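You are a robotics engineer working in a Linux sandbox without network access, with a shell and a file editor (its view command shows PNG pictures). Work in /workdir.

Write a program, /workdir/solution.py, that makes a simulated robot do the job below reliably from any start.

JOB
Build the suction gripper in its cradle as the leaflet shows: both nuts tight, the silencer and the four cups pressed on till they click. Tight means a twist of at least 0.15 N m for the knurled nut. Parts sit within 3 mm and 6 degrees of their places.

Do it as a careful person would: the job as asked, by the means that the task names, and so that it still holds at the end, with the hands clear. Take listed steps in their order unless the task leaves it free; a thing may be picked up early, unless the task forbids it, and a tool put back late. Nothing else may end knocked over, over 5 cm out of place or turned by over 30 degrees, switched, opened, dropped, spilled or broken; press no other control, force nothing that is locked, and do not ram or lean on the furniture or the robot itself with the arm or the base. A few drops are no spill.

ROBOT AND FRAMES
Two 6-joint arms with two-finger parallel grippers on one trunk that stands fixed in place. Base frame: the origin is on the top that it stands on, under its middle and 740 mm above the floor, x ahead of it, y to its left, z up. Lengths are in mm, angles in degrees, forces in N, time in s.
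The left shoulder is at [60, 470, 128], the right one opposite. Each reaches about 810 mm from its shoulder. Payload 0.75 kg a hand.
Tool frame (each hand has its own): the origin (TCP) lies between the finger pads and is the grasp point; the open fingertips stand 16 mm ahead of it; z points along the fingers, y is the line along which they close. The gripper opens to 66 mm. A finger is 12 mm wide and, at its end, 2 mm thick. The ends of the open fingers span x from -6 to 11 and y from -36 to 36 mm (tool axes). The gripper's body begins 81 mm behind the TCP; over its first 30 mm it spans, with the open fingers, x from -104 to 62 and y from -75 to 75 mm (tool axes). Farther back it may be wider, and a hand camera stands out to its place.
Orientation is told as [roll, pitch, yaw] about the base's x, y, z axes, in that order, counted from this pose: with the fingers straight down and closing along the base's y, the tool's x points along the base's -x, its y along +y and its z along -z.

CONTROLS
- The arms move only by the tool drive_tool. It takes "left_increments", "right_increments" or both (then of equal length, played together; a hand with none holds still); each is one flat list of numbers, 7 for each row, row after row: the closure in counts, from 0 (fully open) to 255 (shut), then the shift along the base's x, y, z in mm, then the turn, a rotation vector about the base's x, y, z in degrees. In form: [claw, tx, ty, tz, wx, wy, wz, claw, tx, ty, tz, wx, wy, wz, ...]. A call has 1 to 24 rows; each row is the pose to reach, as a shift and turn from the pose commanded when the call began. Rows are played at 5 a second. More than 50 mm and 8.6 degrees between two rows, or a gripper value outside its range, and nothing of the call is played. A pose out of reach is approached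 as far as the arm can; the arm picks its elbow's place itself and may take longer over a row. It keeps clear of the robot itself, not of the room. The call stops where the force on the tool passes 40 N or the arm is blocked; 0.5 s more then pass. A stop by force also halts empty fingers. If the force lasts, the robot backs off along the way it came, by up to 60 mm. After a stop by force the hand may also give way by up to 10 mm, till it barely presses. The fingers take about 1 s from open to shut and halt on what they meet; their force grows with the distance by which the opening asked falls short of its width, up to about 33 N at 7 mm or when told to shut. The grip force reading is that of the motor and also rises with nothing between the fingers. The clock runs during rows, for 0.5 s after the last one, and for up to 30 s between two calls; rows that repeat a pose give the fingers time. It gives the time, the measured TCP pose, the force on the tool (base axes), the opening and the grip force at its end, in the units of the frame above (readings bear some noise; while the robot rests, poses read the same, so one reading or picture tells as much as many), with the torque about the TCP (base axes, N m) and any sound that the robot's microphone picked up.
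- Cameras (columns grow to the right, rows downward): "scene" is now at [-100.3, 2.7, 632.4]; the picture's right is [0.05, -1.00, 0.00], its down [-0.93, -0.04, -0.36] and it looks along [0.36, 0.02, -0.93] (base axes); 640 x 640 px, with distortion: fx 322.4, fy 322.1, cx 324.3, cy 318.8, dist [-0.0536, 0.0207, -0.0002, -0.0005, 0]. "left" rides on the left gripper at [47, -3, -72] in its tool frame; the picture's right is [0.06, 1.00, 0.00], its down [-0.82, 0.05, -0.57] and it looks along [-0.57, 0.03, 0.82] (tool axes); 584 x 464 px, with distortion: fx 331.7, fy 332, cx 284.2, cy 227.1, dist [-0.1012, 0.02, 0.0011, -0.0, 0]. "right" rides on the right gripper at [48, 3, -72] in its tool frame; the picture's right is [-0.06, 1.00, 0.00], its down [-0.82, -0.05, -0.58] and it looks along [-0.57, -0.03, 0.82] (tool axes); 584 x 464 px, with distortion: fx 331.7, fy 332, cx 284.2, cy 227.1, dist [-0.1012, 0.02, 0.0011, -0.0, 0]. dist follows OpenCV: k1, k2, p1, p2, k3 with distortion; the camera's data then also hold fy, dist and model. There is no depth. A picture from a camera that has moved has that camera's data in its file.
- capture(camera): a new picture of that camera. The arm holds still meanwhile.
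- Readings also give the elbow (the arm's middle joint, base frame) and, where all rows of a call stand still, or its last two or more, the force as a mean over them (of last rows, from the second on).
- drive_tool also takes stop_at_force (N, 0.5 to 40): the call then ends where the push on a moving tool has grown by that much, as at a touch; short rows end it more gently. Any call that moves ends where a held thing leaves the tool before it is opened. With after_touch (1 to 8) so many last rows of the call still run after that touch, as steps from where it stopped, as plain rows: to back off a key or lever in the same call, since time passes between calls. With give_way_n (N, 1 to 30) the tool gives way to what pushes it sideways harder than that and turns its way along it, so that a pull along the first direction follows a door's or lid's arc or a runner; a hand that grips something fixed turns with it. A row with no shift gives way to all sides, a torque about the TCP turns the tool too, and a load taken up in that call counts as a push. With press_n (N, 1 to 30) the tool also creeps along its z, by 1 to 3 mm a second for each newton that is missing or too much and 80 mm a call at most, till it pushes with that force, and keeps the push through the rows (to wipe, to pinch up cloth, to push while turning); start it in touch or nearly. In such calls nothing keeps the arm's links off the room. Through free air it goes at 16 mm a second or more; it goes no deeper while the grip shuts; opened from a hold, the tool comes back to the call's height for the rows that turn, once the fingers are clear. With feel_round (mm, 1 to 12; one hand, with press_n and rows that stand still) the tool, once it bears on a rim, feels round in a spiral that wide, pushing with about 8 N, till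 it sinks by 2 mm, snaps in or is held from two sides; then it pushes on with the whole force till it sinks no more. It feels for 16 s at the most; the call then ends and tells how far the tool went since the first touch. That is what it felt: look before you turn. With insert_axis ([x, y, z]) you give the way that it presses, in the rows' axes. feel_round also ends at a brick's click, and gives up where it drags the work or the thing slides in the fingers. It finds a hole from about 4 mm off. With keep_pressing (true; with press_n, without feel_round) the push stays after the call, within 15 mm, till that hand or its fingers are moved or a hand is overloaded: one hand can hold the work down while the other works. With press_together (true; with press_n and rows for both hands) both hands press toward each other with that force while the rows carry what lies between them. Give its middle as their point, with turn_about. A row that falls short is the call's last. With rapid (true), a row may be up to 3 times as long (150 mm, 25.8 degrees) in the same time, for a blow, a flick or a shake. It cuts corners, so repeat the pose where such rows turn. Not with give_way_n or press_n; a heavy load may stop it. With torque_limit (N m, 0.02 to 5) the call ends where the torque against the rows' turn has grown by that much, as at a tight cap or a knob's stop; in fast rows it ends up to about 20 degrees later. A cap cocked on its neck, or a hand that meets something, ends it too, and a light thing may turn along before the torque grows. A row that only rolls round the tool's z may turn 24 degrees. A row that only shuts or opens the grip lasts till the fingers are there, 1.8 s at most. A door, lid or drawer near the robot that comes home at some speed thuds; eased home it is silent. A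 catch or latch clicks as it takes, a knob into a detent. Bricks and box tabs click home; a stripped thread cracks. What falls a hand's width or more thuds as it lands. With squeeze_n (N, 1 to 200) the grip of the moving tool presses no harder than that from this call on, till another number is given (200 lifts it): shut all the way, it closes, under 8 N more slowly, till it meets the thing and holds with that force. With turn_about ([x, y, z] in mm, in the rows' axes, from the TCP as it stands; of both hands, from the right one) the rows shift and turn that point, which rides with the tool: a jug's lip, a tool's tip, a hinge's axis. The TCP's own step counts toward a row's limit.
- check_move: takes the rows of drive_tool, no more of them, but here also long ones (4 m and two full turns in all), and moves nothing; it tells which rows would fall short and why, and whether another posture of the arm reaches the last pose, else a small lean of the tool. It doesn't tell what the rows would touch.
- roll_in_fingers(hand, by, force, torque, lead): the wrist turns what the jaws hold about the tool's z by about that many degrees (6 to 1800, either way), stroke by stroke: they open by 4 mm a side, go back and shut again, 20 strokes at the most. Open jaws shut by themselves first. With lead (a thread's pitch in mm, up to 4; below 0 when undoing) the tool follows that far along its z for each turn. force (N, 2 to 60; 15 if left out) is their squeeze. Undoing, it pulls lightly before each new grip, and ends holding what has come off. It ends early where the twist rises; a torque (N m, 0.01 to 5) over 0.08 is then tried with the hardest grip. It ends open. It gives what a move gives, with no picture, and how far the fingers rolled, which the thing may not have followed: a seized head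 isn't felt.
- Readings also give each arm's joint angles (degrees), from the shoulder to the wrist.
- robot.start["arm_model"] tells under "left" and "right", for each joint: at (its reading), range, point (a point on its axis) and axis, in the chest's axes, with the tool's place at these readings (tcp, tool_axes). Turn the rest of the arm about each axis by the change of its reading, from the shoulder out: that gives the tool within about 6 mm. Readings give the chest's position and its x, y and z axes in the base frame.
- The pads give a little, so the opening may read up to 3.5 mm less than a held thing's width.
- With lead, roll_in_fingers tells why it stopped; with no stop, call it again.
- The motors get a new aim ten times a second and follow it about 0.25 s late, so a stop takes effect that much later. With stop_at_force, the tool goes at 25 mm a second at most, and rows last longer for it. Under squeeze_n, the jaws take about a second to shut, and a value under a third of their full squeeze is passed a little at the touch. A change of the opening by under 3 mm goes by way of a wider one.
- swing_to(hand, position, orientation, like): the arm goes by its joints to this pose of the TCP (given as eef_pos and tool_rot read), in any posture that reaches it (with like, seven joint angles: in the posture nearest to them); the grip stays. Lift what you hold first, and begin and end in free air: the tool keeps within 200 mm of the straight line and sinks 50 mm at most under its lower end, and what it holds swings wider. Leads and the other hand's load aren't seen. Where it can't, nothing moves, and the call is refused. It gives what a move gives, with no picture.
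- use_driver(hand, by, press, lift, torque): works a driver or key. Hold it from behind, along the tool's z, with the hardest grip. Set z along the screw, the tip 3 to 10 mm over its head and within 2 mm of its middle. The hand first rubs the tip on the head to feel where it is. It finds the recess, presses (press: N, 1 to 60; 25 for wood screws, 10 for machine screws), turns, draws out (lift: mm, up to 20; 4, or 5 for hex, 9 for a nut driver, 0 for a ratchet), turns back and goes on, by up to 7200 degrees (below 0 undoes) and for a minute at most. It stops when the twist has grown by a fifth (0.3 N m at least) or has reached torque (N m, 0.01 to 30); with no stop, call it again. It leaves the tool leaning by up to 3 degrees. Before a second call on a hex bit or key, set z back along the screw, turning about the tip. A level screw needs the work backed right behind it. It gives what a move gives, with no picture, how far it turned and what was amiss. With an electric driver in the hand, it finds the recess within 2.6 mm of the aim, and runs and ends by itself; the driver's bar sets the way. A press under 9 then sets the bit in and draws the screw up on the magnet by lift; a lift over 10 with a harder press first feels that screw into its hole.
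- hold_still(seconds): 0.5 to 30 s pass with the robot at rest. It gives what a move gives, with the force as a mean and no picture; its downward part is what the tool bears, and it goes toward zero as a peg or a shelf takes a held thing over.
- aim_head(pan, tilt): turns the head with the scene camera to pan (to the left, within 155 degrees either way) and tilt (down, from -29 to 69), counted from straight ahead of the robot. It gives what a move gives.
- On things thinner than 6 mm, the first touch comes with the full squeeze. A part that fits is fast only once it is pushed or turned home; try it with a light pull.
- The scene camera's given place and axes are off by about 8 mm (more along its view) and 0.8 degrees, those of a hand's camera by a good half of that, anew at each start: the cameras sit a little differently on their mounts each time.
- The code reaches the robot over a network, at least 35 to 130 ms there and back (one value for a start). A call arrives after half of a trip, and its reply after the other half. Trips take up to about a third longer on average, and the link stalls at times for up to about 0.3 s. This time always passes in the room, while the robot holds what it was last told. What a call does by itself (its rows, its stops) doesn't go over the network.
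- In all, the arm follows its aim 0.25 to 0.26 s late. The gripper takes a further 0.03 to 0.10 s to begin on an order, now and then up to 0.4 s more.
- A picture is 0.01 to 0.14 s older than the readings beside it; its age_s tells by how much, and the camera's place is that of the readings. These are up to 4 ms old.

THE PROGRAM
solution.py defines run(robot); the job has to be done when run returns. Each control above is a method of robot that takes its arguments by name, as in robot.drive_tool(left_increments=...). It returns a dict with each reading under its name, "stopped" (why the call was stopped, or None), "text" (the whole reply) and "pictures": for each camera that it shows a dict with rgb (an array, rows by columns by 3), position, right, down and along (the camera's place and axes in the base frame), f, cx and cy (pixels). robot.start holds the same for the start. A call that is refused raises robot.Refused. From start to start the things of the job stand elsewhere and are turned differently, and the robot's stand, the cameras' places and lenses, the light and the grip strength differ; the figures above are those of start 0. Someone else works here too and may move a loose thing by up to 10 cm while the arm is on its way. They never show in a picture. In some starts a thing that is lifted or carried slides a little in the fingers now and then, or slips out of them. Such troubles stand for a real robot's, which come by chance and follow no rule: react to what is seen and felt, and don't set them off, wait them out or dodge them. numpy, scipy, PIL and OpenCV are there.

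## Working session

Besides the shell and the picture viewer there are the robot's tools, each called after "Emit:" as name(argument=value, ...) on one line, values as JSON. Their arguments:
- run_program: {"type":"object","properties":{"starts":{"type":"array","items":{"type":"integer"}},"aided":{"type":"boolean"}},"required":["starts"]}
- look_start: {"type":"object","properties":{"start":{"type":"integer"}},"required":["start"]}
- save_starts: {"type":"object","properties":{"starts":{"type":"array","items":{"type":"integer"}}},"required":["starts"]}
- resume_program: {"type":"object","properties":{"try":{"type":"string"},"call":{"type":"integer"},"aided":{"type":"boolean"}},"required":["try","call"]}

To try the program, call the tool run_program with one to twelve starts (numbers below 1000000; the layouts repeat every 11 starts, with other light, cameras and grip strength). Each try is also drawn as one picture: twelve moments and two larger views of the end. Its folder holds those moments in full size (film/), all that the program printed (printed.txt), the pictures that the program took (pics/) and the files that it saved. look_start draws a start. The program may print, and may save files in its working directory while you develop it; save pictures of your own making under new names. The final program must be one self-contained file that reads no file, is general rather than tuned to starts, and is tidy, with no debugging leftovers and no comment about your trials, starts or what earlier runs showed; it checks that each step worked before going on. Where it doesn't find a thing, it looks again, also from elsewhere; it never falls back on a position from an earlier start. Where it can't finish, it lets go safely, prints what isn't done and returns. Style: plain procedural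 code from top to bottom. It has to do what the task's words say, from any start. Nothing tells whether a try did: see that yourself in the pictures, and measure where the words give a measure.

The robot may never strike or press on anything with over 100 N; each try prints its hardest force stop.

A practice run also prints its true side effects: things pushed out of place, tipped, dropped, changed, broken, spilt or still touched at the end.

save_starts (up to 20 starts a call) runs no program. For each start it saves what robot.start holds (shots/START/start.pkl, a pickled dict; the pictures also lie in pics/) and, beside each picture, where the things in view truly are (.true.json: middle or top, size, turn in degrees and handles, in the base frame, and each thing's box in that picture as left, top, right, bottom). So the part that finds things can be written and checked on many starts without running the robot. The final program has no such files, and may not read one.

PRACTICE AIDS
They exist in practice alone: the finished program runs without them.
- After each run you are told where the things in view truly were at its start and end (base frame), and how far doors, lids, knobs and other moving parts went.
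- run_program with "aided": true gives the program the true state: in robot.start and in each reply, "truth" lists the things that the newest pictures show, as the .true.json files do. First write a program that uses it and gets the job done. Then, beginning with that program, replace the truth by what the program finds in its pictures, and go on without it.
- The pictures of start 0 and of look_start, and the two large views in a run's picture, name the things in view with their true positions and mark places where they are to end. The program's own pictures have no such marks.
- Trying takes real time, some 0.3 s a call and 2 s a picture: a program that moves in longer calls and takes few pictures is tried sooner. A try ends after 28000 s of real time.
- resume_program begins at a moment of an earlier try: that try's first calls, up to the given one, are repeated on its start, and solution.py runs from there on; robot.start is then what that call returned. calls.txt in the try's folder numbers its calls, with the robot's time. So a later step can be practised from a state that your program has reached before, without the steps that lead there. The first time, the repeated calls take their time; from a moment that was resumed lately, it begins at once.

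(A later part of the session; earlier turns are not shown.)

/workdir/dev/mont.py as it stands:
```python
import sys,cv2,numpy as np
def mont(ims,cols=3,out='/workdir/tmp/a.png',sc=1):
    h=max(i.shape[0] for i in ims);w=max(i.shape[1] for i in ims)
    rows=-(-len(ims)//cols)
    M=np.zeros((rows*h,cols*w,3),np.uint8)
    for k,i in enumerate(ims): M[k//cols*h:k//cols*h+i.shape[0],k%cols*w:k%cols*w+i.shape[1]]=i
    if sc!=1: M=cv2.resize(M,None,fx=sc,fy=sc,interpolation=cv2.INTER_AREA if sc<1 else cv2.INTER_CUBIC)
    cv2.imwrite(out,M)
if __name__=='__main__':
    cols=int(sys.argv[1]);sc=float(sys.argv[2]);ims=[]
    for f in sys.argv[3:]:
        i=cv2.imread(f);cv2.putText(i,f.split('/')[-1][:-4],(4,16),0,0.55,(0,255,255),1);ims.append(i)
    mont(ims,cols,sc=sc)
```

```bash
cd /workdir; cat > dev/v0.py <<'EOF'
import numpy as np, cv2, pickle, sys
from types import SimpleNamespace as NS
from scipy.spatial.transform import Rotation as Rot
from scipy.optimize import least_squares
sys.path.insert(0,'/workdir/dev')
from mont import mont
np.set_printoptions(precision=2,suppress=True,linewidth=170)
R0=np.diag([-1.,1,-1])
def pose(R=np.eye(3),p=(0,0,0)):
    T=np.eye(4);T[:3,:3]=R;T[:3,3]=p;return T
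def twist(v): return pose(cv2.Rodrigues(np.radians(np.array(v[3:6],float)))[0],v[:3])
def untwist(T): return np.r_[T[:3,3],Rot.from_matrix(T[:3,:3]).as_rotvec(degrees=True)]
inv=np.linalg.inv
def tf(T,P): return P@T[:3,:3].T+T[:3,3]
def flat(x,y,yaw,z=0): return twist([x,y,z,0,0,yaw])
def readpose(o,h): return pose(Rot.from_euler('xyz',o[h+'_tool_rot'],degrees=True).as_matrix()@R0,o[h+'_eef_pos'])
LIGHT,BLUE,RED,BRASS,ANY=range(5)
def mkview(p):
    rgb=p['rgb'].astype(np.float32); r,g,b=cv2.split(cv2.GaussianBlur(rgb,(0,0),0.7))
    U,_,Vt=np.linalg.svd(np.column_stack([p['right'],p['down'],p['along']]))
    l=(r+g+b)/3
    return NS(rgb=p['rgb'],f=np.array([p['f'],p['fy']]),c=np.array([p['cx'],p['cy']]),dist=np.array(p['dist']),T=pose(U@Vt,p['position']),ch=[l,b-r,r-g,r-b,l])
def project(v,P):
    z=np.maximum(P[...,2:3],1);q=P[...,:2]/z;x,y=q[...,0],q[...,1];r2=np.minimum(x*x+y*y,3);k1,k2,p1,p2,k3=v.dist
    s=1+r2*(k1+r2*(k2+r2*k3))
    return np.stack([x*s+2*p1*x*y+p2*(r2+2*x*x),y*s+p1*(r2+2*y*y)+2*p2*x*y],-1)*v.f+v.c
def ring(x,y,z,r,kind,sg=1,n=24):
    a=(np.arange(n)+.5)*2*np.pi/n;c,s=np.cos(a),np.sin(a)
    return np.column_stack([x+r*c,y+r*s,z+0*a,-s*sg,c*sg,0*a,kind+0*a])
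def line(a,b,kind,n=12):
    a,b=np.array(a,float),np.array(b,float);t=(np.arange(n)+.5)[:,None]/n
    return np.column_stack([a+t*(b-a),np.tile((b-a)/np.linalg.norm(b-a),(n,1)),np.full(n,kind)])
def normals(v,T,E):
    p=project(v,tf(T,E[:,:3]));d=project(v,tf(T,E[:,:3]+.05*E[:,3:6]))-p
    d/=np.linalg.norm(d,axis=1)[:,None]+1e-12
    return p,np.column_stack([d[:,1],-d[:,0]])
def sample(im,p): return cv2.remap(im,p[...,0].astype(np.float32),p[...,1].astype(np.float32),cv2.INTER_LINEAR,borderMode=cv2.BORDER_REPLICATE)
def free(v,p):
    h,w=v.rgb.shape[:2];ok=(p[:,0]>3)&(p[:,0]<w-4)&(p[:,1]>3)&(p[:,1]<h-4)
    if hasattr(v,'mask'): ok&=sample(v.mask,p[None])[0]==0
    return ok
def match(v,T,E,reach):
    p,n=normals(v,T,E);s=np.arange(-reach-1,reach+1.01,.5);q=p[:,None]+s[None,:,None]*n[:,None]
    g=np.zeros((len(E),len(s)-2),np.float32)
    for k in np.unique(E[:,6]).astype(int):
        m=E[:,6]==k;pr=sample(v.ch[k],q[m]);d=pr[:,2:]-pr[:,:-2];g[m]=abs(d) if k==ANY else d
    s=s[1:-1];pk=(g[:,1:-1]>=g[:,:-2])&(g[:,1:-1]>g[:,2:])
    sc=np.where(pk,g[:,1:-1],0)*np.exp(-.5*(s[1:-1]/reach)**2);i=sc.argmax(1)+1;r=np.arange(len(E))
    a,b,c=g[r,i-1],g[r,i],g[r,i+1];off=s[i]+.25*(a-c)/np.minimum(a-2*b+c,-1e-6)
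    w=np.where((sc.max(1)>2)&free(v,p),np.minimum(b/12,1),0)
    return p+np.clip(off,-reach,reach)[:,None]*n,n,w
def coarse(v,T,E,R=50,rots=(-6,-3,0,3,6),scales=(.92,.96,1,1.04,1.08),sig=2):
    G={}
    for k in np.unique(E[:,6]).astype(int):
        b=cv2.GaussianBlur(v.ch[k],(0,0),sig);gx,gy=cv2.Sobel(b,cv2.CV_32F,1,0)/8,cv2.Sobel(b,cv2.CV_32F,0,1)/8;m=np.hypot(gx,gy)+3
        if hasattr(v,'mask'): m[v.mask>0]=1e9
        G[k]=[np.pad(x/m,R) for x in (gx,gy)]
    p,_=normals(v,T,E);ok=free(v,p);c=tf(T,E[ok,:3]).mean(0);u=c/np.linalg.norm(c);best=(-1,)
    h,w=v.rgb.shape[:2]
    for a in rots:
      for sc in scales:
        T2=twist(np.r_[c*(sc-1),u*a])@T;p,n=normals(v,T2,E);S=np.zeros((2*R+1,2*R+1),np.float32)
        for (x,y),(nx,ny),k in zip(np.rint(p).astype(int),n,E[:,6].astype(int)):
            if 0<=x<w and 0<=y<h:
                d=G[k][0][y:y+2*R+1,x:x+2*R+1]*nx+G[k][1][y:y+2*R+1,x:x+2*R+1]*ny
                S+=abs(d) if k==ANY else np.maximum(d,0)
        j=np.unravel_index(S.argmax(),S.shape)
        if S[j]>best[0]: best=(S[j],T2,p+np.array([j[1]-R,j[0]-R]))
    T2,tg=best[1:]
    r=least_squares(lambda d:np.r_[(project(v,tf(twist(d)@T2,E[ok,:3]))-tg[ok]).ravel()*.1,d/[5,5,5,3,3,3]],np.zeros(6))
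    return twist(r.x)@T2
def refine(v,T,E,reaches=(8,6,4,3,2,2)):
    for reach in reaches:
        q,n,w=match(v,T,E,reach)
        r=least_squares(lambda d:np.r_[((project(v,tf(twist(d)@T,E[:,:3]))-q)*n).sum(1)*w,d*.05],np.zeros(6),loss='cauchy',f_scale=reach/5)
        T=twist(r.x)@T
    e=((project(v,tf(T,E[:,:3]))-q)*n).sum(1)
    return T,(q,n,w,e)
def draw(v,T,E,im=None,col=(0,255,0),z=1):
    if im is None: im=cv2.resize(v.rgb[:,:,::-1],None,fx=z,fy=z,interpolation=cv2.INTER_CUBIC)
    for p in (project(v,tf(T,E[:,:3]))+.5)*z-.5:
        if abs(p).max()<5000: cv2.circle(im,tuple(np.rint(p*8).astype(int).tolist()),6,col,-1,cv2.LINE_AA,3)
    return im
def views(run):
    L=pickle.load(open(f'/workdir/runs/{run}/log.pkl','rb'));out=[]
    for n,k,o in L:
        if 'left_eef_pos' in o: last=o
        if n.startswith('capture') and k['camera']!='scene':
            h=k['camera'];v=mkview(o['pictures'][h]);v.tag=n[8:];v.h=h;v.o=last;v.tool=readpose(last,h);v.q=np.array(last[h+'_joint angles']);v.truth=o.get('truth');out.append(v)
    return L[0][2],out
EOF
cat > dev/c1.py <<'EOF'
from v0 import *
def rect(a,b,z,kind): return np.vstack([line((-a,-b,z),(a,-b,z),kind,30),line((a,-b,z),(a,b,z),kind),line((a,b,z),(-a,b,z),kind,30),line((-a,b,z),(-a,-b,z),kind)])
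def plate(g): return np.vstack([rect(80,g[6],22,ANY)]+[ring(g[0]*i,g[1]*j,22,g[2],LIGHT,-1) for i in(-1,1) for j in(-1,1)]+[ring(g[3]*i,0,22,g[4],LIGHT,-1) for i in(-1,1)]+[ring(0,0,22,g[5],LIGHT,-1)])
def body(g): return np.vstack([rect(80,g[6],40,BLUE)]+[ring(g[0]*i,g[1]*j,40,g[2],BLUE,-1,32) for i in(-1,1) for j in(-1,1)]+[ring(g[3]*i,0,g[7],g[4],BLUE,-1,12) for i in(-1,1)]+[ring(0,0,g[8],g[5],BRASS,1,16)])
G={'retaining plate':(plate,np.array([70,17,5.6,30,3.5,6.5,27.])),'gripper body':(body,np.array([70,17,7.4,30,2.7,3.7,27,54,55]))}
if __name__=='__main__':
  out={};ims=[]
  for s in (7,0,6,1):
    st,V=views(f'005_start{s}');tr={t['name']:t for t in st['truth']}
    V=[v for v in V if v.tag in G]
    mx=np.max([v.ch[0] for v in V],0);mask=cv2.dilate((mx<100).astype(np.uint8),np.ones((9,9)))*255
    for v in V:
        v.mask=mask;t=tr[v.tag];v.W=flat(*t['centre'][:2],t['yaw']);f,g=G[v.tag];E=f(g)
        T=coarse(v,inv(v.T)@v.W,E);v.fit,m=refine(v,T,E)
    out[s]=(st,V)
  for it in range(3):
   for name,(f,g) in G.items():
    VV=[v for s in out for v in out[s][1] if v.tag==name];H=np.eye(len(g))*.01;b=np.zeros(len(g))
    for v in VV:
        v.fit,(q,n,w,e)=refine(v,v.fit,f(g),(4,3,2,2));v.good=((w>0)&(abs(e)<.6)).sum();v.n=(w>0).sum()
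        w=w/np.sqrt(1+(e/.5)**2)
        fn=lambda d:((project(v,tf(twist(d[:6])@v.fit,f(g+d[6:])[:,:3]))-q)*n).sum(1)*w
        r=fn(np.zeros(6+len(g)));J=np.array([(fn(d*1e-3)-r)/1e-3 for d in np.eye(6+len(g))]).T
        Q,_=np.linalg.qr(J[:,:6]);A=J[:,6:]-Q@(Q.T@J[:,6:]);H+=A.T@A;b-=A.T@r
    g+=np.linalg.solve(H,b);print(name,g)
  for s in out:
    for v in out[s][1]:
        if s in(7,0):print(s,v.tag[:4],v.good,v.n,v.q[[0,1,3,4,5,6]],untwist(pose(p=-v.tool[:3,3])@v.W@inv(v.fit)@inv(v.T)@pose(p=v.tool[:3,3])))
    ims+=[draw(v,v.fit,G[v.tag][0](G[v.tag][1])) for v in out[s][1][2:20:12]]
    for v in out[s][1]: del v.ch
  mont(ims,4,sc=.8);pickle.dump((G,out),open('/workdir/tmp/c1.pkl','wb'))
EOF
cd dev; time python3 c1.py
```

```text
retaining plate [68.5  17.48  5.47 30.07  3.59  6.33 26.85]
gripper body [68.67 17.36  7.27 30.13  2.9   3.73 26.88 51.9  53.65]
retaining plate [68.3  17.55  5.54 30.11  3.63  6.29 26.85]
gripper body [68.25 17.47  7.25 30.15  2.99  3.73 26.89 51.32 53.37]
retaining plate [68.26 17.57  5.56 30.12  3.64  6.28 26.86]
gripper body [68.19 17.51  7.26 30.18  3.03  3.75 26.91 51.1  53.32]
7 reta 198 198 [ 68.8 -31.5 126.6  -3.5  86.5   6.1] [ 4.6   0.08 -0.91  0.76  0.31 -3.41]
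7 reta 183 183 [ 62.9 -36.1 132.4   0.7  80.1 -14.3] [ 3.33 -0.26 -1.23  0.5   0.04 -3.47]
7 reta 214 215 [ 69.  -29.5 132.9  -1.4  78.5  45. ] [ 6.11  3.17 -1.12  0.29  0.23 -3.52]
7 reta 184 185 [ 62.  -28.2 139.5   2.3  69.5 -10.7] [ 3.68 -0.37 -1.62  0.37  0.42 -3.55]
7 reta 231 231 [ 63.5 -21.2 133.4   3.9  79.6  37.1] [ 5.32  3.29 -1.34 -0.15  0.59 -3.47]
7 reta 252 252 [ 58.2 -23.6 130.1   8.1  83.1  28.3] [ 4.73  2.95 -2.17 -0.36  0.5  -3.46]
7 reta 223 224 [ 65.9 -25.2 136.7  -0.8  74.2   4. ] [ 5.04  0.32 -1.38  0.36  0.82 -3.46]
7 reta 217 222 [ 72.2 -27.1 140.6  -3.9  65.9  75.6] [ 6.01  4.67 -1.19  0.58  0.   -3.54]
7 reta 252 252 [ 62.1 -29.2 128.4   5.4  89.4  19.7] [ 5.28  1.82 -1.54 -0.08  0.54 -3.46]
7 reta 252 252 [ 61.5 -27.5 131.9   2.9  84.4  -2. ] [ 4.11  0.61 -1.58  0.03  0.61 -3.48]
7 reta 213 216 [ 68.6 -30.5 130.7  -2.5  81.9  33.5] [ 6.21  1.81 -1.14  0.56  0.42 -3.44]
7 reta 252 252 [ 57.1 -32.5 129.4  -2.8  82.7 -74.1] [-0.88 -1.76 -1.08  1.19  0.16 -3.48]
7 grip 143 155 [102.9 -14.  129.6  -7.6  71.7 -30.3] [ 2.12 -0.13 -2.03  1.24  0.27 -2.8 ]
7 grip 158 163 [103.2 -13.7 127.1  -8.2  74.8 -28.6] [ 2.57 -0.04 -2.34  1.21  0.38 -2.72]
7 grip 152 165 [ 96.7 -17.8 126.2  -4.4  76.  -57.5] [ 0.08 -0.02 -1.81  1.44 -0.13 -2.93]
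7 grip 196 211 [ 98.6 -20.5 124.7 -10.   76.3 -74.5] [-0.13  0.63 -2.12  1.83 -0.52 -2.84]
7 grip 230 249 [ 98.6 -14.4 125.6   4.   77.6  23.6] [ 5.51  0.31 -2.18  0.33  0.31 -2.96]
7 grip 235 246 [ 98.1 -17.8 120.2  -0.2  80.8 -71.1] [-0.73  0.52 -1.62  1.33 -0.2  -3.01]
7 grip 148 163 [ 99.2 -18.5 130.4   2.1  67.5  29.4] [ 6.05  0.24 -2.36  0.36 -0.03 -3.02]
7 grip 218 225 [ 98.7 -13.6 128.7  -0.1  72.6 -12.7] [ 3.12 -0.43 -1.93  0.83  0.19 -2.95]
7 grip 229 248 [100.1 -16.2 125.7   2.3  79.9  23.8] [ 5.35  0.66 -2.31  0.5   0.32 -2.94]
7 grip 208 219 [101.5 -20.5 125.3  -2.4  73.6 -22.5] [ 1.7  -0.52 -1.5   0.89 -0.55 -2.93]
7 grip 154 161 [102.7 -14.1 128.7  -5.9  69.5 -33.5] [ 2.03 -0.14 -2.21  1.1   0.16 -2.91]
7 grip 158 167 [ 99.9 -17.6 128.5  -4.2  70.9 -57.5] [ 0.35  0.27 -1.97  1.36 -0.19 -3.  ]
7 grip 174 194 [ 99.7 -17.6 130.8  -1.5  66.8   0.5] [ 3.79 -0.7  -1.81  0.62 -0.19 -2.99]
7 grip 187 193 [102.  -17.6 130.8  -1.5  66.8   2.9] [ 3.92 -0.95 -1.88  0.86 -0.33 -3.01]
7 grip 187 204 [101.2 -18.5 131.6  -1.5  66.8   2. ] [ 3.98 -0.7  -1.94  0.67 -0.3  -2.98]
7 grip 179 195 [100.6 -16.8 130.4  -1.5  66.6   1.4] [ 3.81 -0.21 -1.96  0.8  -0.26 -2.96]
7 grip 178 200 [100.4 -17.7 130.3  -1.4  68.    1.1] [ 3.78 -0.68 -1.95  0.76 -0.25 -3.01]
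7 grip 174 194 [100.4 -17.2 131.4  -1.4  65.1   1.1] [ 3.63 -0.83 -2.    0.67 -0.37 -2.98]
7 grip 183 201 [100.4 -17.7 130.4  -1.4  67.9   1.2] [ 3.87 -0.68 -2.08  0.72 -0.2  -3.02]
0 reta 213 213 [ 69.7 -17.  115.8   3.3  82.3  -4.9] [ 8.83 -2.01  0.31 -1.53 -2.21  0.27]
0 reta 211 211 [ 73.5 -20.4 121.3  -0.4  75.6  13.1] [ 7.59 -2.11  0.76 -1.27 -2.8   0.39]
0 reta 232 233 [ 69.3 -15.1 121.5   2.   76.  -43.5] [ 9.08 -1.75  0.82 -1.47 -2.15  0.61]
0 reta 178 189 [ 74.2 -13.2 126.4  -2.9  67.3  10.3] [ 7.45 -2.03  1.   -1.23 -2.82  0.88]
0 reta 251 252 [ 73.2  -7.3 120.2  -4.1  78.8 -37.6] [ 9.7  -0.83  1.72 -1.23 -2.14  0.85]
0 reta 252 252 [ 77.   -9.3 117.8  -8.2  81.  -30. ] [ 9.92 -0.03  2.5  -1.07 -2.4   0.69]
0 reta 224 239 [ 71.7 -10.6 124.    0.7  72.6  -3.4] [ 8.27 -2.29  0.84 -1.3  -2.5   0.91]
0 reta 213 219 [ 66.6 -12.3 128.4   4.5  63.6 -73.7] [ 8.51 -1.09 -0.51 -1.57 -1.63  1.05]
0 reta 252 252 [ 74.4 -14.7 116.6  -5.9  86.8 -20.3] [ 9.67 -0.94  2.51 -1.18 -2.46  0.46]
0 reta 252 252 [ 74.7 -13.3 119.8  -3.3  82.    1.4] [ 8.85 -1.6   1.84 -1.23 -2.7   0.6 ]
0 reta 218 218 [ 69.7 -15.3 119.2   2.5  78.6 -32.4] [ 8.53 -1.67  0.86 -1.57 -2.37  0.54]
0 reta 249 249 [ 77.8 -17.6 118.1   2.6  79.7  72.1] [ 5.57 -1.02 -0.01 -1.65 -3.07  0.34]
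0 grip 131 138 [ 54.    4.5 109.1   7.3  73.   31.7] [ 3.86 -3.72 -0.14 -2.29 -2.21  1.25]
0 grip 139 148 [ 53.3   5.2 105.7   8.6  77.6  29.7] [ 3.74 -3.68 -0.22 -2.29 -2.07  1.2 ]
0 grip 182 191 [ 58.2   1.3 105.7   4.3  77.   56.3] [ 4.02 -2.44 -0.11 -2.33 -2.31  1.02]
0 grip 219 226 [ 56.8  -1.1 105.7  10.1  76.2  73.9] [ 2.81 -1.99 -1.02 -2.62 -2.23  0.96]
0 grip 240 248 [ 56.6   4.  104.5  -3.7  80.3 -23.6] [ 7.33 -2.41  1.67 -1.75 -2.06  1.02]
0 grip 218 227 [57.3  1.9 99.9  0.2 82.  70.4] [ 3.73 -1.11  0.67 -2.58 -2.43  0.76]
0 grip 178 191 [ 56.3   1.  110.   -1.6  69.  -29.9] [ 6.99 -2.69  0.48 -1.56 -1.82  1.13]
0 grip 189 195 [ 57.    4.2 107.7  -0.5  75.7  13.1] [ 5.75 -3.25  1.05 -1.87 -2.31  1.2 ]
0 grip 238 246 [ 55.8   3.4 105.3  -2.2  81.4 -24.3] [ 7.34 -2.73  1.26 -1.78 -1.99  1.01]
0 grip 221 228 [ 55.2  -1.2 105.9   2.1  73.6  23.2] [ 4.74 -2.95 -0.01 -2.   -2.16  0.88]
0 grip 166 172 [ 54.2   4.  107.7   5.7  71.9  34.8] [ 3.67 -3.39 -0.16 -2.21 -2.22  1.15]
0 grip 216 225 [ 56.    1.7 108.2   3.8  71.7  58.2] [ 3.39 -2.26  0.05 -2.41 -2.2   1.07]
0 grip 153 171 [ 53.9   1.7 110.2   1.6  68.6  -3. ] [ 4.99 -3.29 -0.11 -1.65 -2.24  1.17]
0 grip 169 181 [ 55.3   1.7 110.8   1.6  68.4  -1.8] [ 5.15 -3.39  0.14 -1.65 -2.15  1.24]
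0 grip 163 172 [ 55.3   1.9 109.9   1.6  68.4  -1.8] [ 5.13 -3.47  0.1  -1.71 -2.08  1.18]
0 grip 170 183 [ 54.2   1.5 111.1   1.6  68.4  -2.6] [ 5.06 -3.56  0.03 -1.6  -2.24  1.24]
0 grip 168 180 [ 54.5   1.5 110.1   1.6  69.6  -2.4] [ 5.46 -3.59 -0.13 -1.65 -2.19  1.19]
0 grip 156 170 [ 54.5   1.6 111.    1.7  67.1  -2.4] [ 4.97 -3.64 -0.28 -1.57 -2.2   1.25]
0 grip 170 183 [ 54.5   1.6 110.1   1.6  69.7  -2.3] [ 5.3  -3.37 -0.11 -1.66 -2.17  1.2 ]
real	0m53.082s
user	0m41.377s
sys	0m1.311s
```

View /workdir/tmp/a.png

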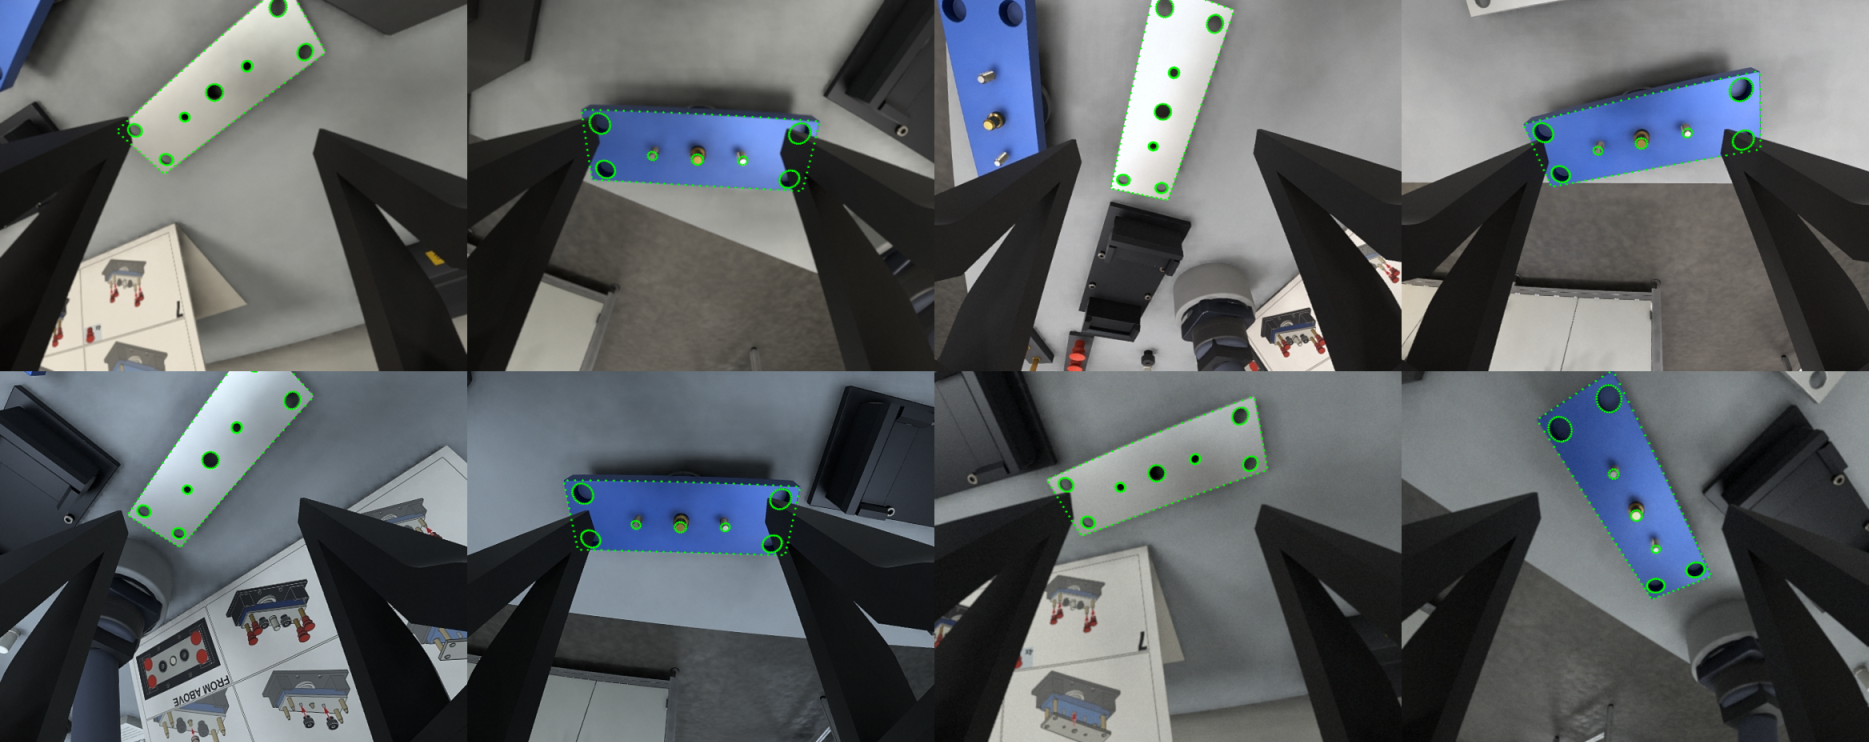

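```bash
cd /workdir/dev; cat > c2.py <<'EOF'
from v0 import *
import c1
G,out=pickle.load(open('/workdir/tmp/c1.pkl','rb'))
def rect(a,b,z,kind): return c1.rect(79.75,26.78,z,kind)
def plate(): return np.vstack([rect(0,0,22,ANY)]+[ring(68*i,17.5*j,22,5.55,LIGHT,-1) for i in(-1,1) for j in(-1,1)]+[ring(30*i,0,22,3.62,LIGHT,-1) for i in(-1,1)]+[ring(0,0,22,6.26,LIGHT,-1)])
def body(): return np.vstack([rect(0,0,40,BLUE)]+[ring(68*i,17.5*j,40,7.25,BLUE,-1,32) for i in(-1,1) for j in(-1,1)])
for s in out:
    for v in out[s][1]:
        w=mkview(dict(rgb=v.rgb,right=v.T[:3,0],down=v.T[:3,1],along=v.T[:3,2],position=v.T[:3,3],f=1,fy=1,cx=0,cy=0,dist=v.dist));v.ch=w.ch
        v.E=plate() if 'plate' in v.tag else body()
        v.fit,v.m=refine(v,v.fit,v.E,(3,2,2));del v.ch,v.rgb,v.mask
    out[s][0].pop('pictures')
pickle.dump(out,open('/workdir/tmp/c2.pkl','wb'))
EOF
python3 c2.py
cat > c3.py <<'EOF'
from v0 import *
out=pickle.load(open('/workdir/tmp/c2.pkl','rb'))
J6=[0,1,3,4,5,6]
def about(p,a,deg):
    R=cv2.Rodrigues(a*np.radians(deg))[0];return pose(R,p-R@p)
def axes(st,h,q):
    m=st['arm_model'][h];T=pose(p=[0,0,128]);P=[];A=[]
    for i in J6:
        p,a=np.array(m['point'][i]),np.array(m['axis'][i]);a/=np.linalg.norm(a);P.append(tf(T,p));A.append(T[:3,:3]@a);T=T@about(p,a,q[i]-m['at'][i])
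    return np.array(P),np.array(A),T@pose(np.array(m['tool_axes']).T,m['tcp'])
if __name__=='__main__':
 for s,(st,V) in out.items():
  for v in V:
    v.P,v.A,F=axes(st,v.h,v.q);v.fk=untwist(inv(F)@v.tool);v.mount=inv(v.tool)@v.T
    ms=[((v.P[1]+v.P[2])/2,0.8,1),((v.P[2]+v.P[4])/2,0.75,2),((v.P[4]+v.tool[:3,3])/2,0.75,5)]
    v.tau=np.array([sum(np.cross(c-v.P[j],[0,0,-9.81*m])@v.A[j]/1000 for c,m,k in ms if k>=j) for j in range(6)])
  print('start',s,'fk',np.mean([v.fk for v in V],0),np.std([v.fk for v in V],0),'mount sd',np.std([untwist(inv(V[0].mount)@v.mount) for v in V],0))
  print(' tau',np.min([v.tau for v in V],0),np.max([v.tau for v in V],0))
  for name,sig in dict(off=[0,0,0],flex=[1,0,0],base=[0,1,0],gain=[0,0,1],all=[1,1,1]).items():
    S=np.r_[[3]*6,4,4,4,.6,.6,.6,.3,.3,.3,.3,.3,.3,1.5,[1*sig[0]]*6,np.array([2,2,2,1,1,1])*sig[1],[.03*sig[2]]*6]
    def res(z):
        x=z*S;r=[]
        for v in V:
            d=x[:6]+x[19:25]*v.tau+x[31:37]*(v.q[J6]-V[0].q[J6]);T=twist(x[25:31])
            for j in range(6):T=T@about(v.P[j],v.A[j],d[j])
            T=T@v.T@twist(x[6:12]);W=v.W@(flat(*x[12:15]) if 'plate' in v.tag else flat(*x[15:19]))
            C=pose(p=W[:3,3]+[0,0,30]);r.append(untwist(inv(C)@T@v.fit@inv(W)@C))
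        return np.array(r)
    o=least_squares(lambda z:np.r_[(res(z)/[.15,.15,.2,.15,.15,.07]).ravel(),z],np.zeros(len(S)),max_nfev=8)
    x=o.x*S;print(' ',name,round(o.cost),res(o.x).std(0),'off',x[:6],'cam',x[6:12],'dz',x[18].round(2),*( [x[19:25]] if sig[0] else []),*( [x[25:31]] if sig[1] else []),*( [x[31:]*100] if sig[2] else []))
EOF
time python3 c3.py
```

```text
Traceback (most recent call last):
  File "/workdir/dev/c2.py", line 3, in <module>
    G,out=pickle.load(open('/workdir/tmp/c1.pkl','rb'))
          ~~~~~~~~~~~^^^^^^^^^^^^^^^^^^^^^^^^^^^^^^^^^^
AttributeError: Can't get attribute 'plate' on <module '__main__' from '/workdir/dev/c2.py'>
Traceback (most recent call last):
  File "/workdir/dev/c3.py", line 2, in <module>
    out=pickle.load(open('/workdir/tmp/c2.pkl','rb'))
                    ~~~~^^^^^^^^^^^^^^^^^^^^^^^^^^^^
FileNotFoundError: [Errno 2] No such file or directory: '/workdir/tmp/c2.pkl'

real	0m0.471s
user	0m0.411s
sys	0m0.053s
```

```bash
cd /workdir/dev; sed -i 's/^import c1$/import c1\nplate=body=None/' c2.py; python3 c2.py; time python3 c3.py
```

```text
start 7 fk [-0.02  0.03  0.06 -0.01  0.    0.01] [0.18 0.21 0.24 0.05 0.06 0.05] mount sd [0.47 0.32 0.25 0.05 0.05 0.03]
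 tau [ 0.    0.94  2.89 -0.1  -0.15 -0.  ] [0.   2.69 3.34 0.12 0.05 0.  ]
  off 135 [0.14 0.19 0.17 0.2  0.17 0.08] off [-0.21 -0.    0.08 -0.41  0.7  -2.84] cam [ 2.16  2.    3.55 -0.15 -0.39 -0.06] dz 0.55
  flex 130 [0.13 0.19 0.18 0.2  0.17 0.08] off [-0.22 -0.1   0.06 -0.4   0.61 -2.83] cam [ 2.08  2.22  3.27 -0.16 -0.36 -0.09] dz 0.29 [ 0.    0.07  0.03 -0.4  -0.07  0.  ]
  base 109 [0.12 0.18 0.17 0.19 0.17 0.08] off [-0.03  0.23  0.1  -0.28  0.68 -2.74] cam [ 2.14  1.79  3.67 -0.17 -0.4  -0.11] dz 0.12 [ 0.19  0.12  1.59 -0.2  -0.21 -0.37]
  gain 124 [0.14 0.19 0.18 0.19 0.17 0.06] off [-0.17  0.01  0.15 -0.44  0.61 -2.8 ] cam [ 2.15  2.22  3.16 -0.16 -0.38 -0.09] dz 0.36 [-0.15  0.36 -0.03  0.46  0.08  0.13]
  all 99 [0.12 0.18 0.16 0.17 0.18 0.06] off [ 0.02 -0.08  0.71 -0.31  0.68 -2.69] cam [ 2.19  2.8   2.08 -0.18 -0.41 -0.12] dz 0.07 [-0.    0.25 -0.18 -0.17  0.03  0.  ] [ 0.21  0.12 -0.03 -0.19 -0.21 -0.4 ] [-0.09 -2.22  0.24  0.5   0.61  0.12]
start 0 fk [ 0.    0.09 -0.04  0.   -0.   -0.01] [0.2  0.22 0.27 0.05 0.04 0.05] mount sd [0.62 0.28 0.23 0.07 0.06 0.04]
 tau [ 0.    2.39  2.9  -0.12 -0.15 -0.  ] [0.   4.6  3.3  0.1  0.04 0.  ]
  off 162 [0.17 0.17 0.26 0.23 0.24 0.04] off [ 0.67  0.93 -0.86 -2.83  0.83  0.63] cam [-1.41 -2.58 -0.64 -0.63 -0.09  0.11] dz -1.23
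  flex 113 [0.17 0.16 0.2  0.13 0.23 0.04] off [ 0.62  2.01 -0.69 -2.79  0.62  0.67] cam [-1.29 -1.35 -2.4  -0.66 -0.11  0.02] dz 0.6 [ 0.   -0.25 -0.03 -0.92 -0.75  0.  ]
  base 111 [0.14 0.12 0.2  0.18 0.24 0.04] off [ 0.34  0.56 -0.17 -2.5   0.62  0.71] cam [-1.64 -2.41 -0.74 -0.62 -0.    0.08] dz 0.19 [ 0.04  1.35 -0.03 -0.12 -0.45  0.49]
  gain 119 [0.16 0.19 0.21 0.13 0.22 0.04] off [ 0.52  1.3  -0.56 -2.75  0.41  0.61] cam [-1.31 -0.79 -3.4  -0.65 -0.11  0.03] dz -0.26 [-0.99 -1.07  0.6   1.19  1.3   0.01]
  all 89 [0.14 0.13 0.18 0.12 0.22 0.03] off [ 0.41  1.83 -0.13 -2.51  0.47  0.69] cam [-1.46 -0.86 -3.22 -0.66 -0.06  0.04] dz 0.79 [-0.   -0.19 -0.13  0.01 -0.37  0.  ] [ 0.17 -0.49 -1.12 -0.11 -0.32  0.25] [-0.9  -0.12 -0.11  1.13  0.43  0.04]
start 6 fk [ 0.02  0.01 -0.09  0.   -0.01 -0.03] [0.24 0.19 0.22 0.05 0.06 0.05] mount sd [0.35 0.6  0.39 0.07 0.05 0.03]
 tau [ 0.    3.07  2.91 -0.12 -0.15 -0.  ] [0.   4.1  3.28 0.1  0.04 0.  ]
  off 111 [0.13 0.16 0.19 0.21 0.16 0.05] off [ 0.62  0.03  0.05 -0.52 -1.31 -0.62] cam [ 4.98 -0.24 -2.7  -0.18  0.63  0.19] dz 0.12
  flex 103 [0.12 0.14 0.19 0.21 0.16 0.05] off [ 0.63 -0.29 -0.02 -0.51 -1.4  -0.5 ] cam [ 4.93  0.05 -3.3  -0.2   0.65  0.14] dz 0.37 [-0.    0.1   0.05  0.   -0.44  0.  ]
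  base 95 [0.14 0.14 0.18 0.19 0.16 0.05] off [ 0.42  0.41 -0.06 -0.43 -1.41 -0.55] cam [ 4.78 -0.6  -2.16 -0.2   0.71  0.12] dz 0.69 [-0.11 -0.26  2.4   0.1  -0.18 -0.23]
  gain 101 [0.13 0.15 0.18 0.2  0.17 0.04] off [ 0.6   0.07  0.18 -0.51 -1.45 -0.57] cam [ 4.99  0.24 -3.62 -0.2   0.63  0.18] dz 0.24 [-0.17  0.64  0.08  0.09  0.53  0.08]
  all 84 [0.14 0.13 0.18 0.16 0.15 0.04] off [ 0.39 -0.81  0.99 -0.43 -1.43 -0.54] cam [ 4.82 -0.57 -2.33 -0.2   0.7   0.13] dz 0.75 [ 0.    0.41 -0.36  0.26  0.93 -0.  ] [-0.03 -0.95  2.91  0.09 -0.15 -0.25] [-0.56 -3.83  0.03  0.06  0.95  0.07]
start 1 fk [ 0.08 -0.02  0.03 -0.   -0.01  0.01] [0.22 0.19 0.21 0.04 0.04 0.05] mount sd [0.25 0.28 0.21 0.04 0.03 0.04]
 tau [ 0.    2.56  2.89 -0.1  -0.15 -0.  ] [0.   3.45 3.29 0.12 0.04 0.  ]
  off 67 [0.11 0.15 0.19 0.1  0.12 0.04] off [-0.73 -0.54  0.54  2.41 -0.37  2.21] cam [-1.46  1.18  3.82 -0.03  0.06 -0.06] dz 0.97
  flex 60 [0.12 0.13 0.15 0.1  0.12 0.04] off [-0.72 -0.7   0.89  2.39 -0.33  2.21] cam [-1.45  1.11  3.95 -0.03  0.05 -0.07] dz 0.94 [-0.    0.05 -0.12 -0.04  0.14  0.  ]
  base 53 [0.09 0.12 0.16 0.11 0.13 0.04] off [-0.69 -0.28  0.34  2.55 -0.4   2.27] cam [-1.39  0.85  4.24 -0.04  0.01 -0.05] dz 0.43 [ 0.32  1.74 -0.03  0.03 -0.2  -0.12]
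  gain 56 [0.12 0.13 0.14 0.09 0.12 0.04] off [-0.73 -0.55  0.62  2.39 -0.45  2.21] cam [-1.47  1.56  3.36 -0.03  0.04 -0.06] dz 0.86 [ 0.12  0.75  0.56  0.41  0.53 -0.05]
  all 45 [0.1  0.12 0.14 0.09 0.11 0.03] off [-0.65 -0.79  0.1   2.52 -0.51  2.29] cam [-1.39  2.06  2.55 -0.04 -0.   -0.04] dz 0.35 [ 0.    0.16  0.1   0.18 -0.45  0.  ] [ 0.32  1.74 -1.8   0.07 -0.19 -0.11] [-0.21 -0.36  0.79  0.93  0.61 -0.08]
real	0m31.015s
user	0m27.702s
sys	0m0.080s
```

```bash
cd /workdir/dev; python3 - <<'EOF'
from v0 import *
st,V=views('005_start1')
V=[v for v in V if v.tag=='fingers']
print([v.o[v.h+'_width'] for v in V],[v.o[v.h+'_grasp_force'] for v in V])
g=lambda v:(255*(v.rgb[:,:,::-1]/255.)**.55).astype(np.uint8)
mont([g(v) for v in V],3)
EOF
```

```text
[65.9, 52.9, 40.0, 27.0, 14.1, 0.0] [0.0, 0.0, 0.2, 0.0, 0.0, 25.5]
```

View /workdir/tmp/a.png

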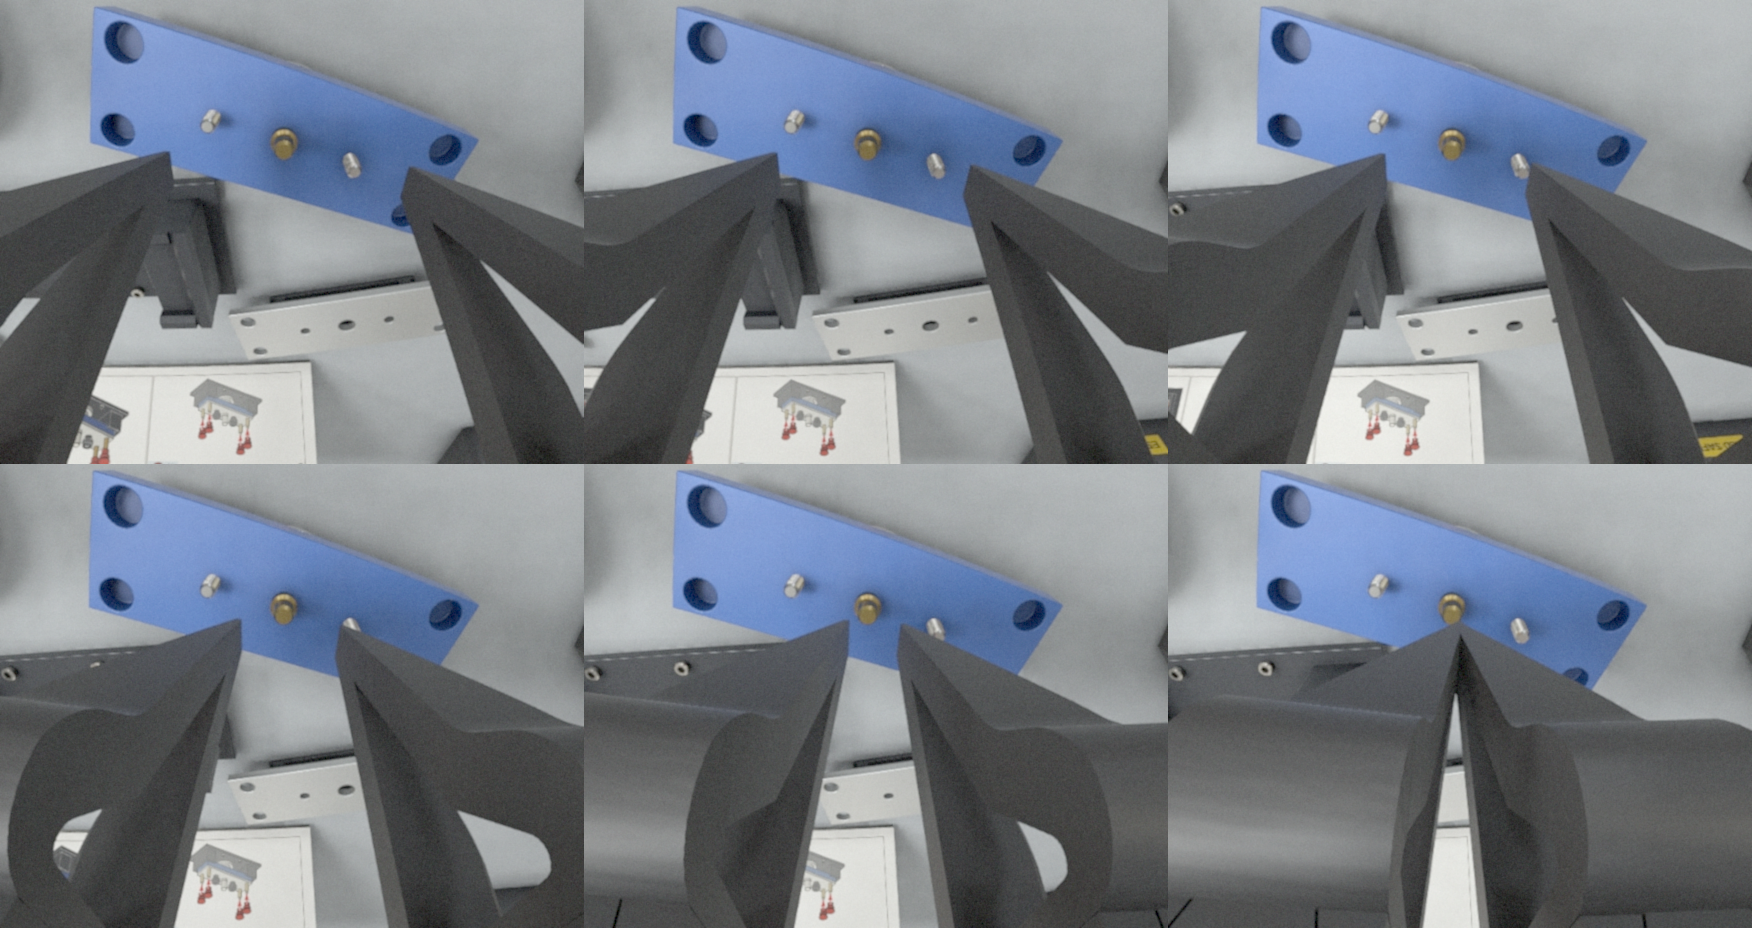

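```bash
cd /workdir/dev; cat > c4.py <<'EOF'
from c3 import *
# per start: posterior of mount from c3 model
D={}
for s,(st,V) in out.items():
    for v in V: v.P,v.A,F=axes(st,v.h,v.q)
    M=np.mean([inv(v.tool)@v.T for v in V],0)
    S=np.r_[1,1,1,3,3,3,4,4,4,.6,.6,.6,.3,.3,.3,.3,.3,.3,1.5]
    def res(z):
        x=z*S;r=[]
        for v in V:
            T=np.eye(4)
            for j in range(6):T=T@about(v.P[j],v.A[j],x[j])
            T=T@v.T@twist(x[6:12]);W=v.W@(flat(*x[12:15]) if 'plate' in v.tag else flat(*x[15:19]))
            C=pose(p=W[:3,3]+[0,0,30]);r.append(untwist(inv(C)@T@v.fit@inv(W)@C))
        return np.array(r)
    o=least_squares(lambda z:np.r_[(res(z)/[.15,.15,.2,.15,.15,.07]).ravel(),z],np.zeros(len(S)),max_nfev=8)
    C=inv(o.jac.T@o.jac)*np.outer(S,S)
    st2,VV=views(f'005_start{s}');F=[v for v in VV if v.tag=='fingers']
    h=V[0].h;M0=inv(readpose(st2,h))@mkview(st2['pictures'][h]).T
    M1=np.mean([inv(v.tool)@v.T for v in F[2:]],0)
    print(s,h,untwist(M0),untwist(M1),(o.x*S)[6:12],np.sqrt(np.diag(C))[6:12])
    D[s]=NS(M=M0,m=(o.x*S)[6:12],L=np.linalg.cholesky(inv(C[6:12,6:12])).T,F=F[:5]+VV[:8:3])
pickle.dump(D,open('/workdir/tmp/c4.pkl','wb'))
for h in('left','right'):
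    A=[]
    for s in range(11):
        st=pickle.load(open(f'/workdir/shots/{s}/start.pkl','rb'));A.append(untwist(inv(readpose(st,h))@mkview(st['pictures'][h]).T))
    print(h,np.mean(A,0),np.std(A,0))
EOF
python3 c4.py
cat > c5.py <<'EOF'
from v0 import *
D=pickle.load(open('/workdir/tmp/c4.pkl','rb'))
def fingers(g,w):
    # dark side = negative -> orientation chosen so that light is outside
    E=[]
    for s in(-1,1):
        f=lambda x,y,z:(x,s*(y+w/2),z)
        A,B,B2,C,A2,Dd=f(g[0],g[1],g[2]),f(g[3],g[4],g[2]),f(g[5],g[6],12),f(g[7],g[8],-40),f(g[9],g[10],12),f(g[11],g[12],-15)
        for a,b,n in((A,B,8),(B2,C,24),(Dd,A2,24)): E.append(line(*((a,b) if s<0 else (b,a)),LIGHT,n))
    return np.vstack(E)
d=D[1];Mi=inv(d.M@twist(d.m))
def tri(obs,x0):
    return least_squares(lambda P:np.concatenate([project(d.F[0],tf(Mi,np.array([P[0],s*(P[1]+w/2),P[2]])))-p for s,w,p in obs]),x0).x
print(tri([(-1,65.9,(170,151)),(1,65.9,(408,167)),(-1,27,(240,155)),(1,27,(342,160))],[6,0,16]))
print(tri([(-1,65.9,(174,186)),(1,65.9,(402,199)),(-1,27,(241,190)),(1,27,(336,193))],[-6,0,16]))
def lin(obs,P0,z,x0):
    def r(x):
        o=[]
        for s,w,p in obs:
            L=np.linspace(0,1.6,400)[:,None]*(np.r_[x,z]-P0)+P0;L[:,1]=s*(L[:,1]+w/2);q=project(d.F[0],tf(Mi,L));i=min(np.linalg.norm(q-p,axis=1).argmin(),398);t=q[i+1]-q[i];o.append((t[0]*(p-q[i])[1]-t[1]*(p-q[i])[0])/np.linalg.norm(t))
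        return o
    o=least_squares(r,x0);print(o.x,o.fun);return o.x
c=lin([(-1,65.9,(80,463)),(1,65.9,(472,463)),(-1,27,(174,463)),(1,27,(365,463))],np.array([-6,0,16.]),-40,[-18,1])
e=lin([(-1,65.9,(50,181)),(1,65.9,(583,239)),(-1,27,(65,230)),(1,27,(550,251))],np.array([6,2,16.]),-15,[12,15])
g=np.r_[4,0,16,-4,0,-7,0,c,7,3,e];m=np.array([d.m for d in D.values()]);g0=g.copy()
for reach in(8,6,4,3,2,2):
    obs=[(i,d,v,v.o[v.h+'_width'],match(v,inv(d.M@twist(m[i])),fingers(g,v.o[v.h+'_width']),reach)) for i,d in enumerate(D.values()) for v in d.F]
    def res(z):
        g=z[:13];m=z[13:].reshape(-1,6)
        return np.concatenate([((project(v,tf(inv(d.M@twist(m[i])),fingers(g,wd)[:,:3]))-q)*n).sum(1)*w for i,d,v,wd,(q,n,w) in obs]+[d.L@(m[i]-d.m)*.15 for i,d in enumerate(D.values())]+[(g-g0)[[0,3]],(g-g0)[[2]]*3])
    o=least_squares(res,np.r_[g,m.ravel()],loss='cauchy',f_scale=reach/4,max_nfev=6);g=o.x[:13];m=o.x[13:].reshape(-1,6)
    print(reach,g,np.median(abs(o.fun)))
print(m,m-np.array([d.m for d in D.values()]))
mont([draw(v,inv(d.M@twist(m[i])),fingers(g,wd)) for i,d,v,wd,_ in obs[::12]],3)
EOF
python3 c5.py
```

```text
7 left [ 47.1   -3.75 -71.36 -27.97 -26.46  83.61] [ 46.91  -3.44 -71.38 -28.01 -26.43  83.58] [ 2.16  2.    3.55 -0.15 -0.39 -0.06] [0.46 0.18 0.2  0.04 0.34 0.47]
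0 right [ 48.19   2.29 -70.73 -26.76 -28.43  90.32] [ 47.63   3.92 -70.46 -27.03 -28.55  90.28] [-1.4  -2.57 -0.64 -0.63 -0.09  0.11] [0.52 0.18 0.21 0.04 0.34 0.47]
6 right [ 48.47   2.88 -70.52 -26.76 -28.41  90.3 ] [ 46.7    3.47 -70.49 -26.98 -28.61  90.23] [ 4.98 -0.24 -2.7  -0.18  0.63  0.19] [0.52 0.18 0.21 0.04 0.34 0.47]
1 left [ 47.08  -2.43 -71.73 -28.08 -26.38  83.58] [ 47.17  -2.47 -71.27 -28.07 -26.35  83.63] [-1.46  1.18  3.82 -0.03  0.06 -0.06] [0.47 0.18 0.21 0.04 0.34 0.48]
left [ 47.35  -2.98 -71.4  -28.04 -26.42  83.62] [0.54 0.5  0.14 0.06 0.06 0.08]
right [ 47.54   2.83 -70.59 -26.86 -28.51  90.21] [0.64 0.53 0.24 0.07 0.07 0.07]
[ 7.61  0.33 15.56]
[-1.21 -0.38 12.28]
[-26.37   4.88] [-0.33 -3.32  7.04 10.32]
[14.07 10.31] [ 3.38  7.   -5.36 -7.99]
8 [  4.    -0.15  15.89  -4.     0.32  -6.71   0.95 -26.24   5.45   7.32   3.12  14.01  10.28] 0.7293041086844293
6 [  4.    -0.14  15.82  -3.99   0.41  -6.5    1.33 -26.07   5.8    7.32   3.17  14.03  10.35] 0.6187781955371476
4 [  4.    -0.14  15.81  -3.99   0.41  -6.49   1.35 -26.06   5.83   7.35   3.18  14.06  10.36] 0.2922453367701889
3 [  4.    -0.27  15.46  -4.02  -0.08  -4.43   0.42 -23.64   5.29   7.53   4.45  13.01  14.33] 0.08039258458521398
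2 [  4.    -0.2   15.71  -4.01   0.07  -4.29   0.37 -23.54   5.62   7.51   4.25  13.02  14.66] 0.024265692618797713
2 [  4.    -0.13  15.7   -4.01  -0.04  -4.15   0.29 -23.66   5.65   7.65   3.91  13.02  14.85] 0.051141495620771485
[[ 2.42  3.86  4.93  0.41  0.05 -0.24]
 [ 0.42 -2.81  0.5  -0.5  -1.14  0.76]
 [ 4.86 -0.45 -3.22 -0.36  0.56  0.89]
 [-1.94  2.05  5.36  0.49  0.11 -0.15]] [[ 0.27  1.86  1.38  0.56  0.45 -0.18]
 [ 1.82 -0.24  1.13  0.13 -1.05  0.65]
 [-0.12 -0.22 -0.52 -0.17 -0.07  0.7 ]
 [-0.48  0.87  1.54  0.52  0.05 -0.09]]
```

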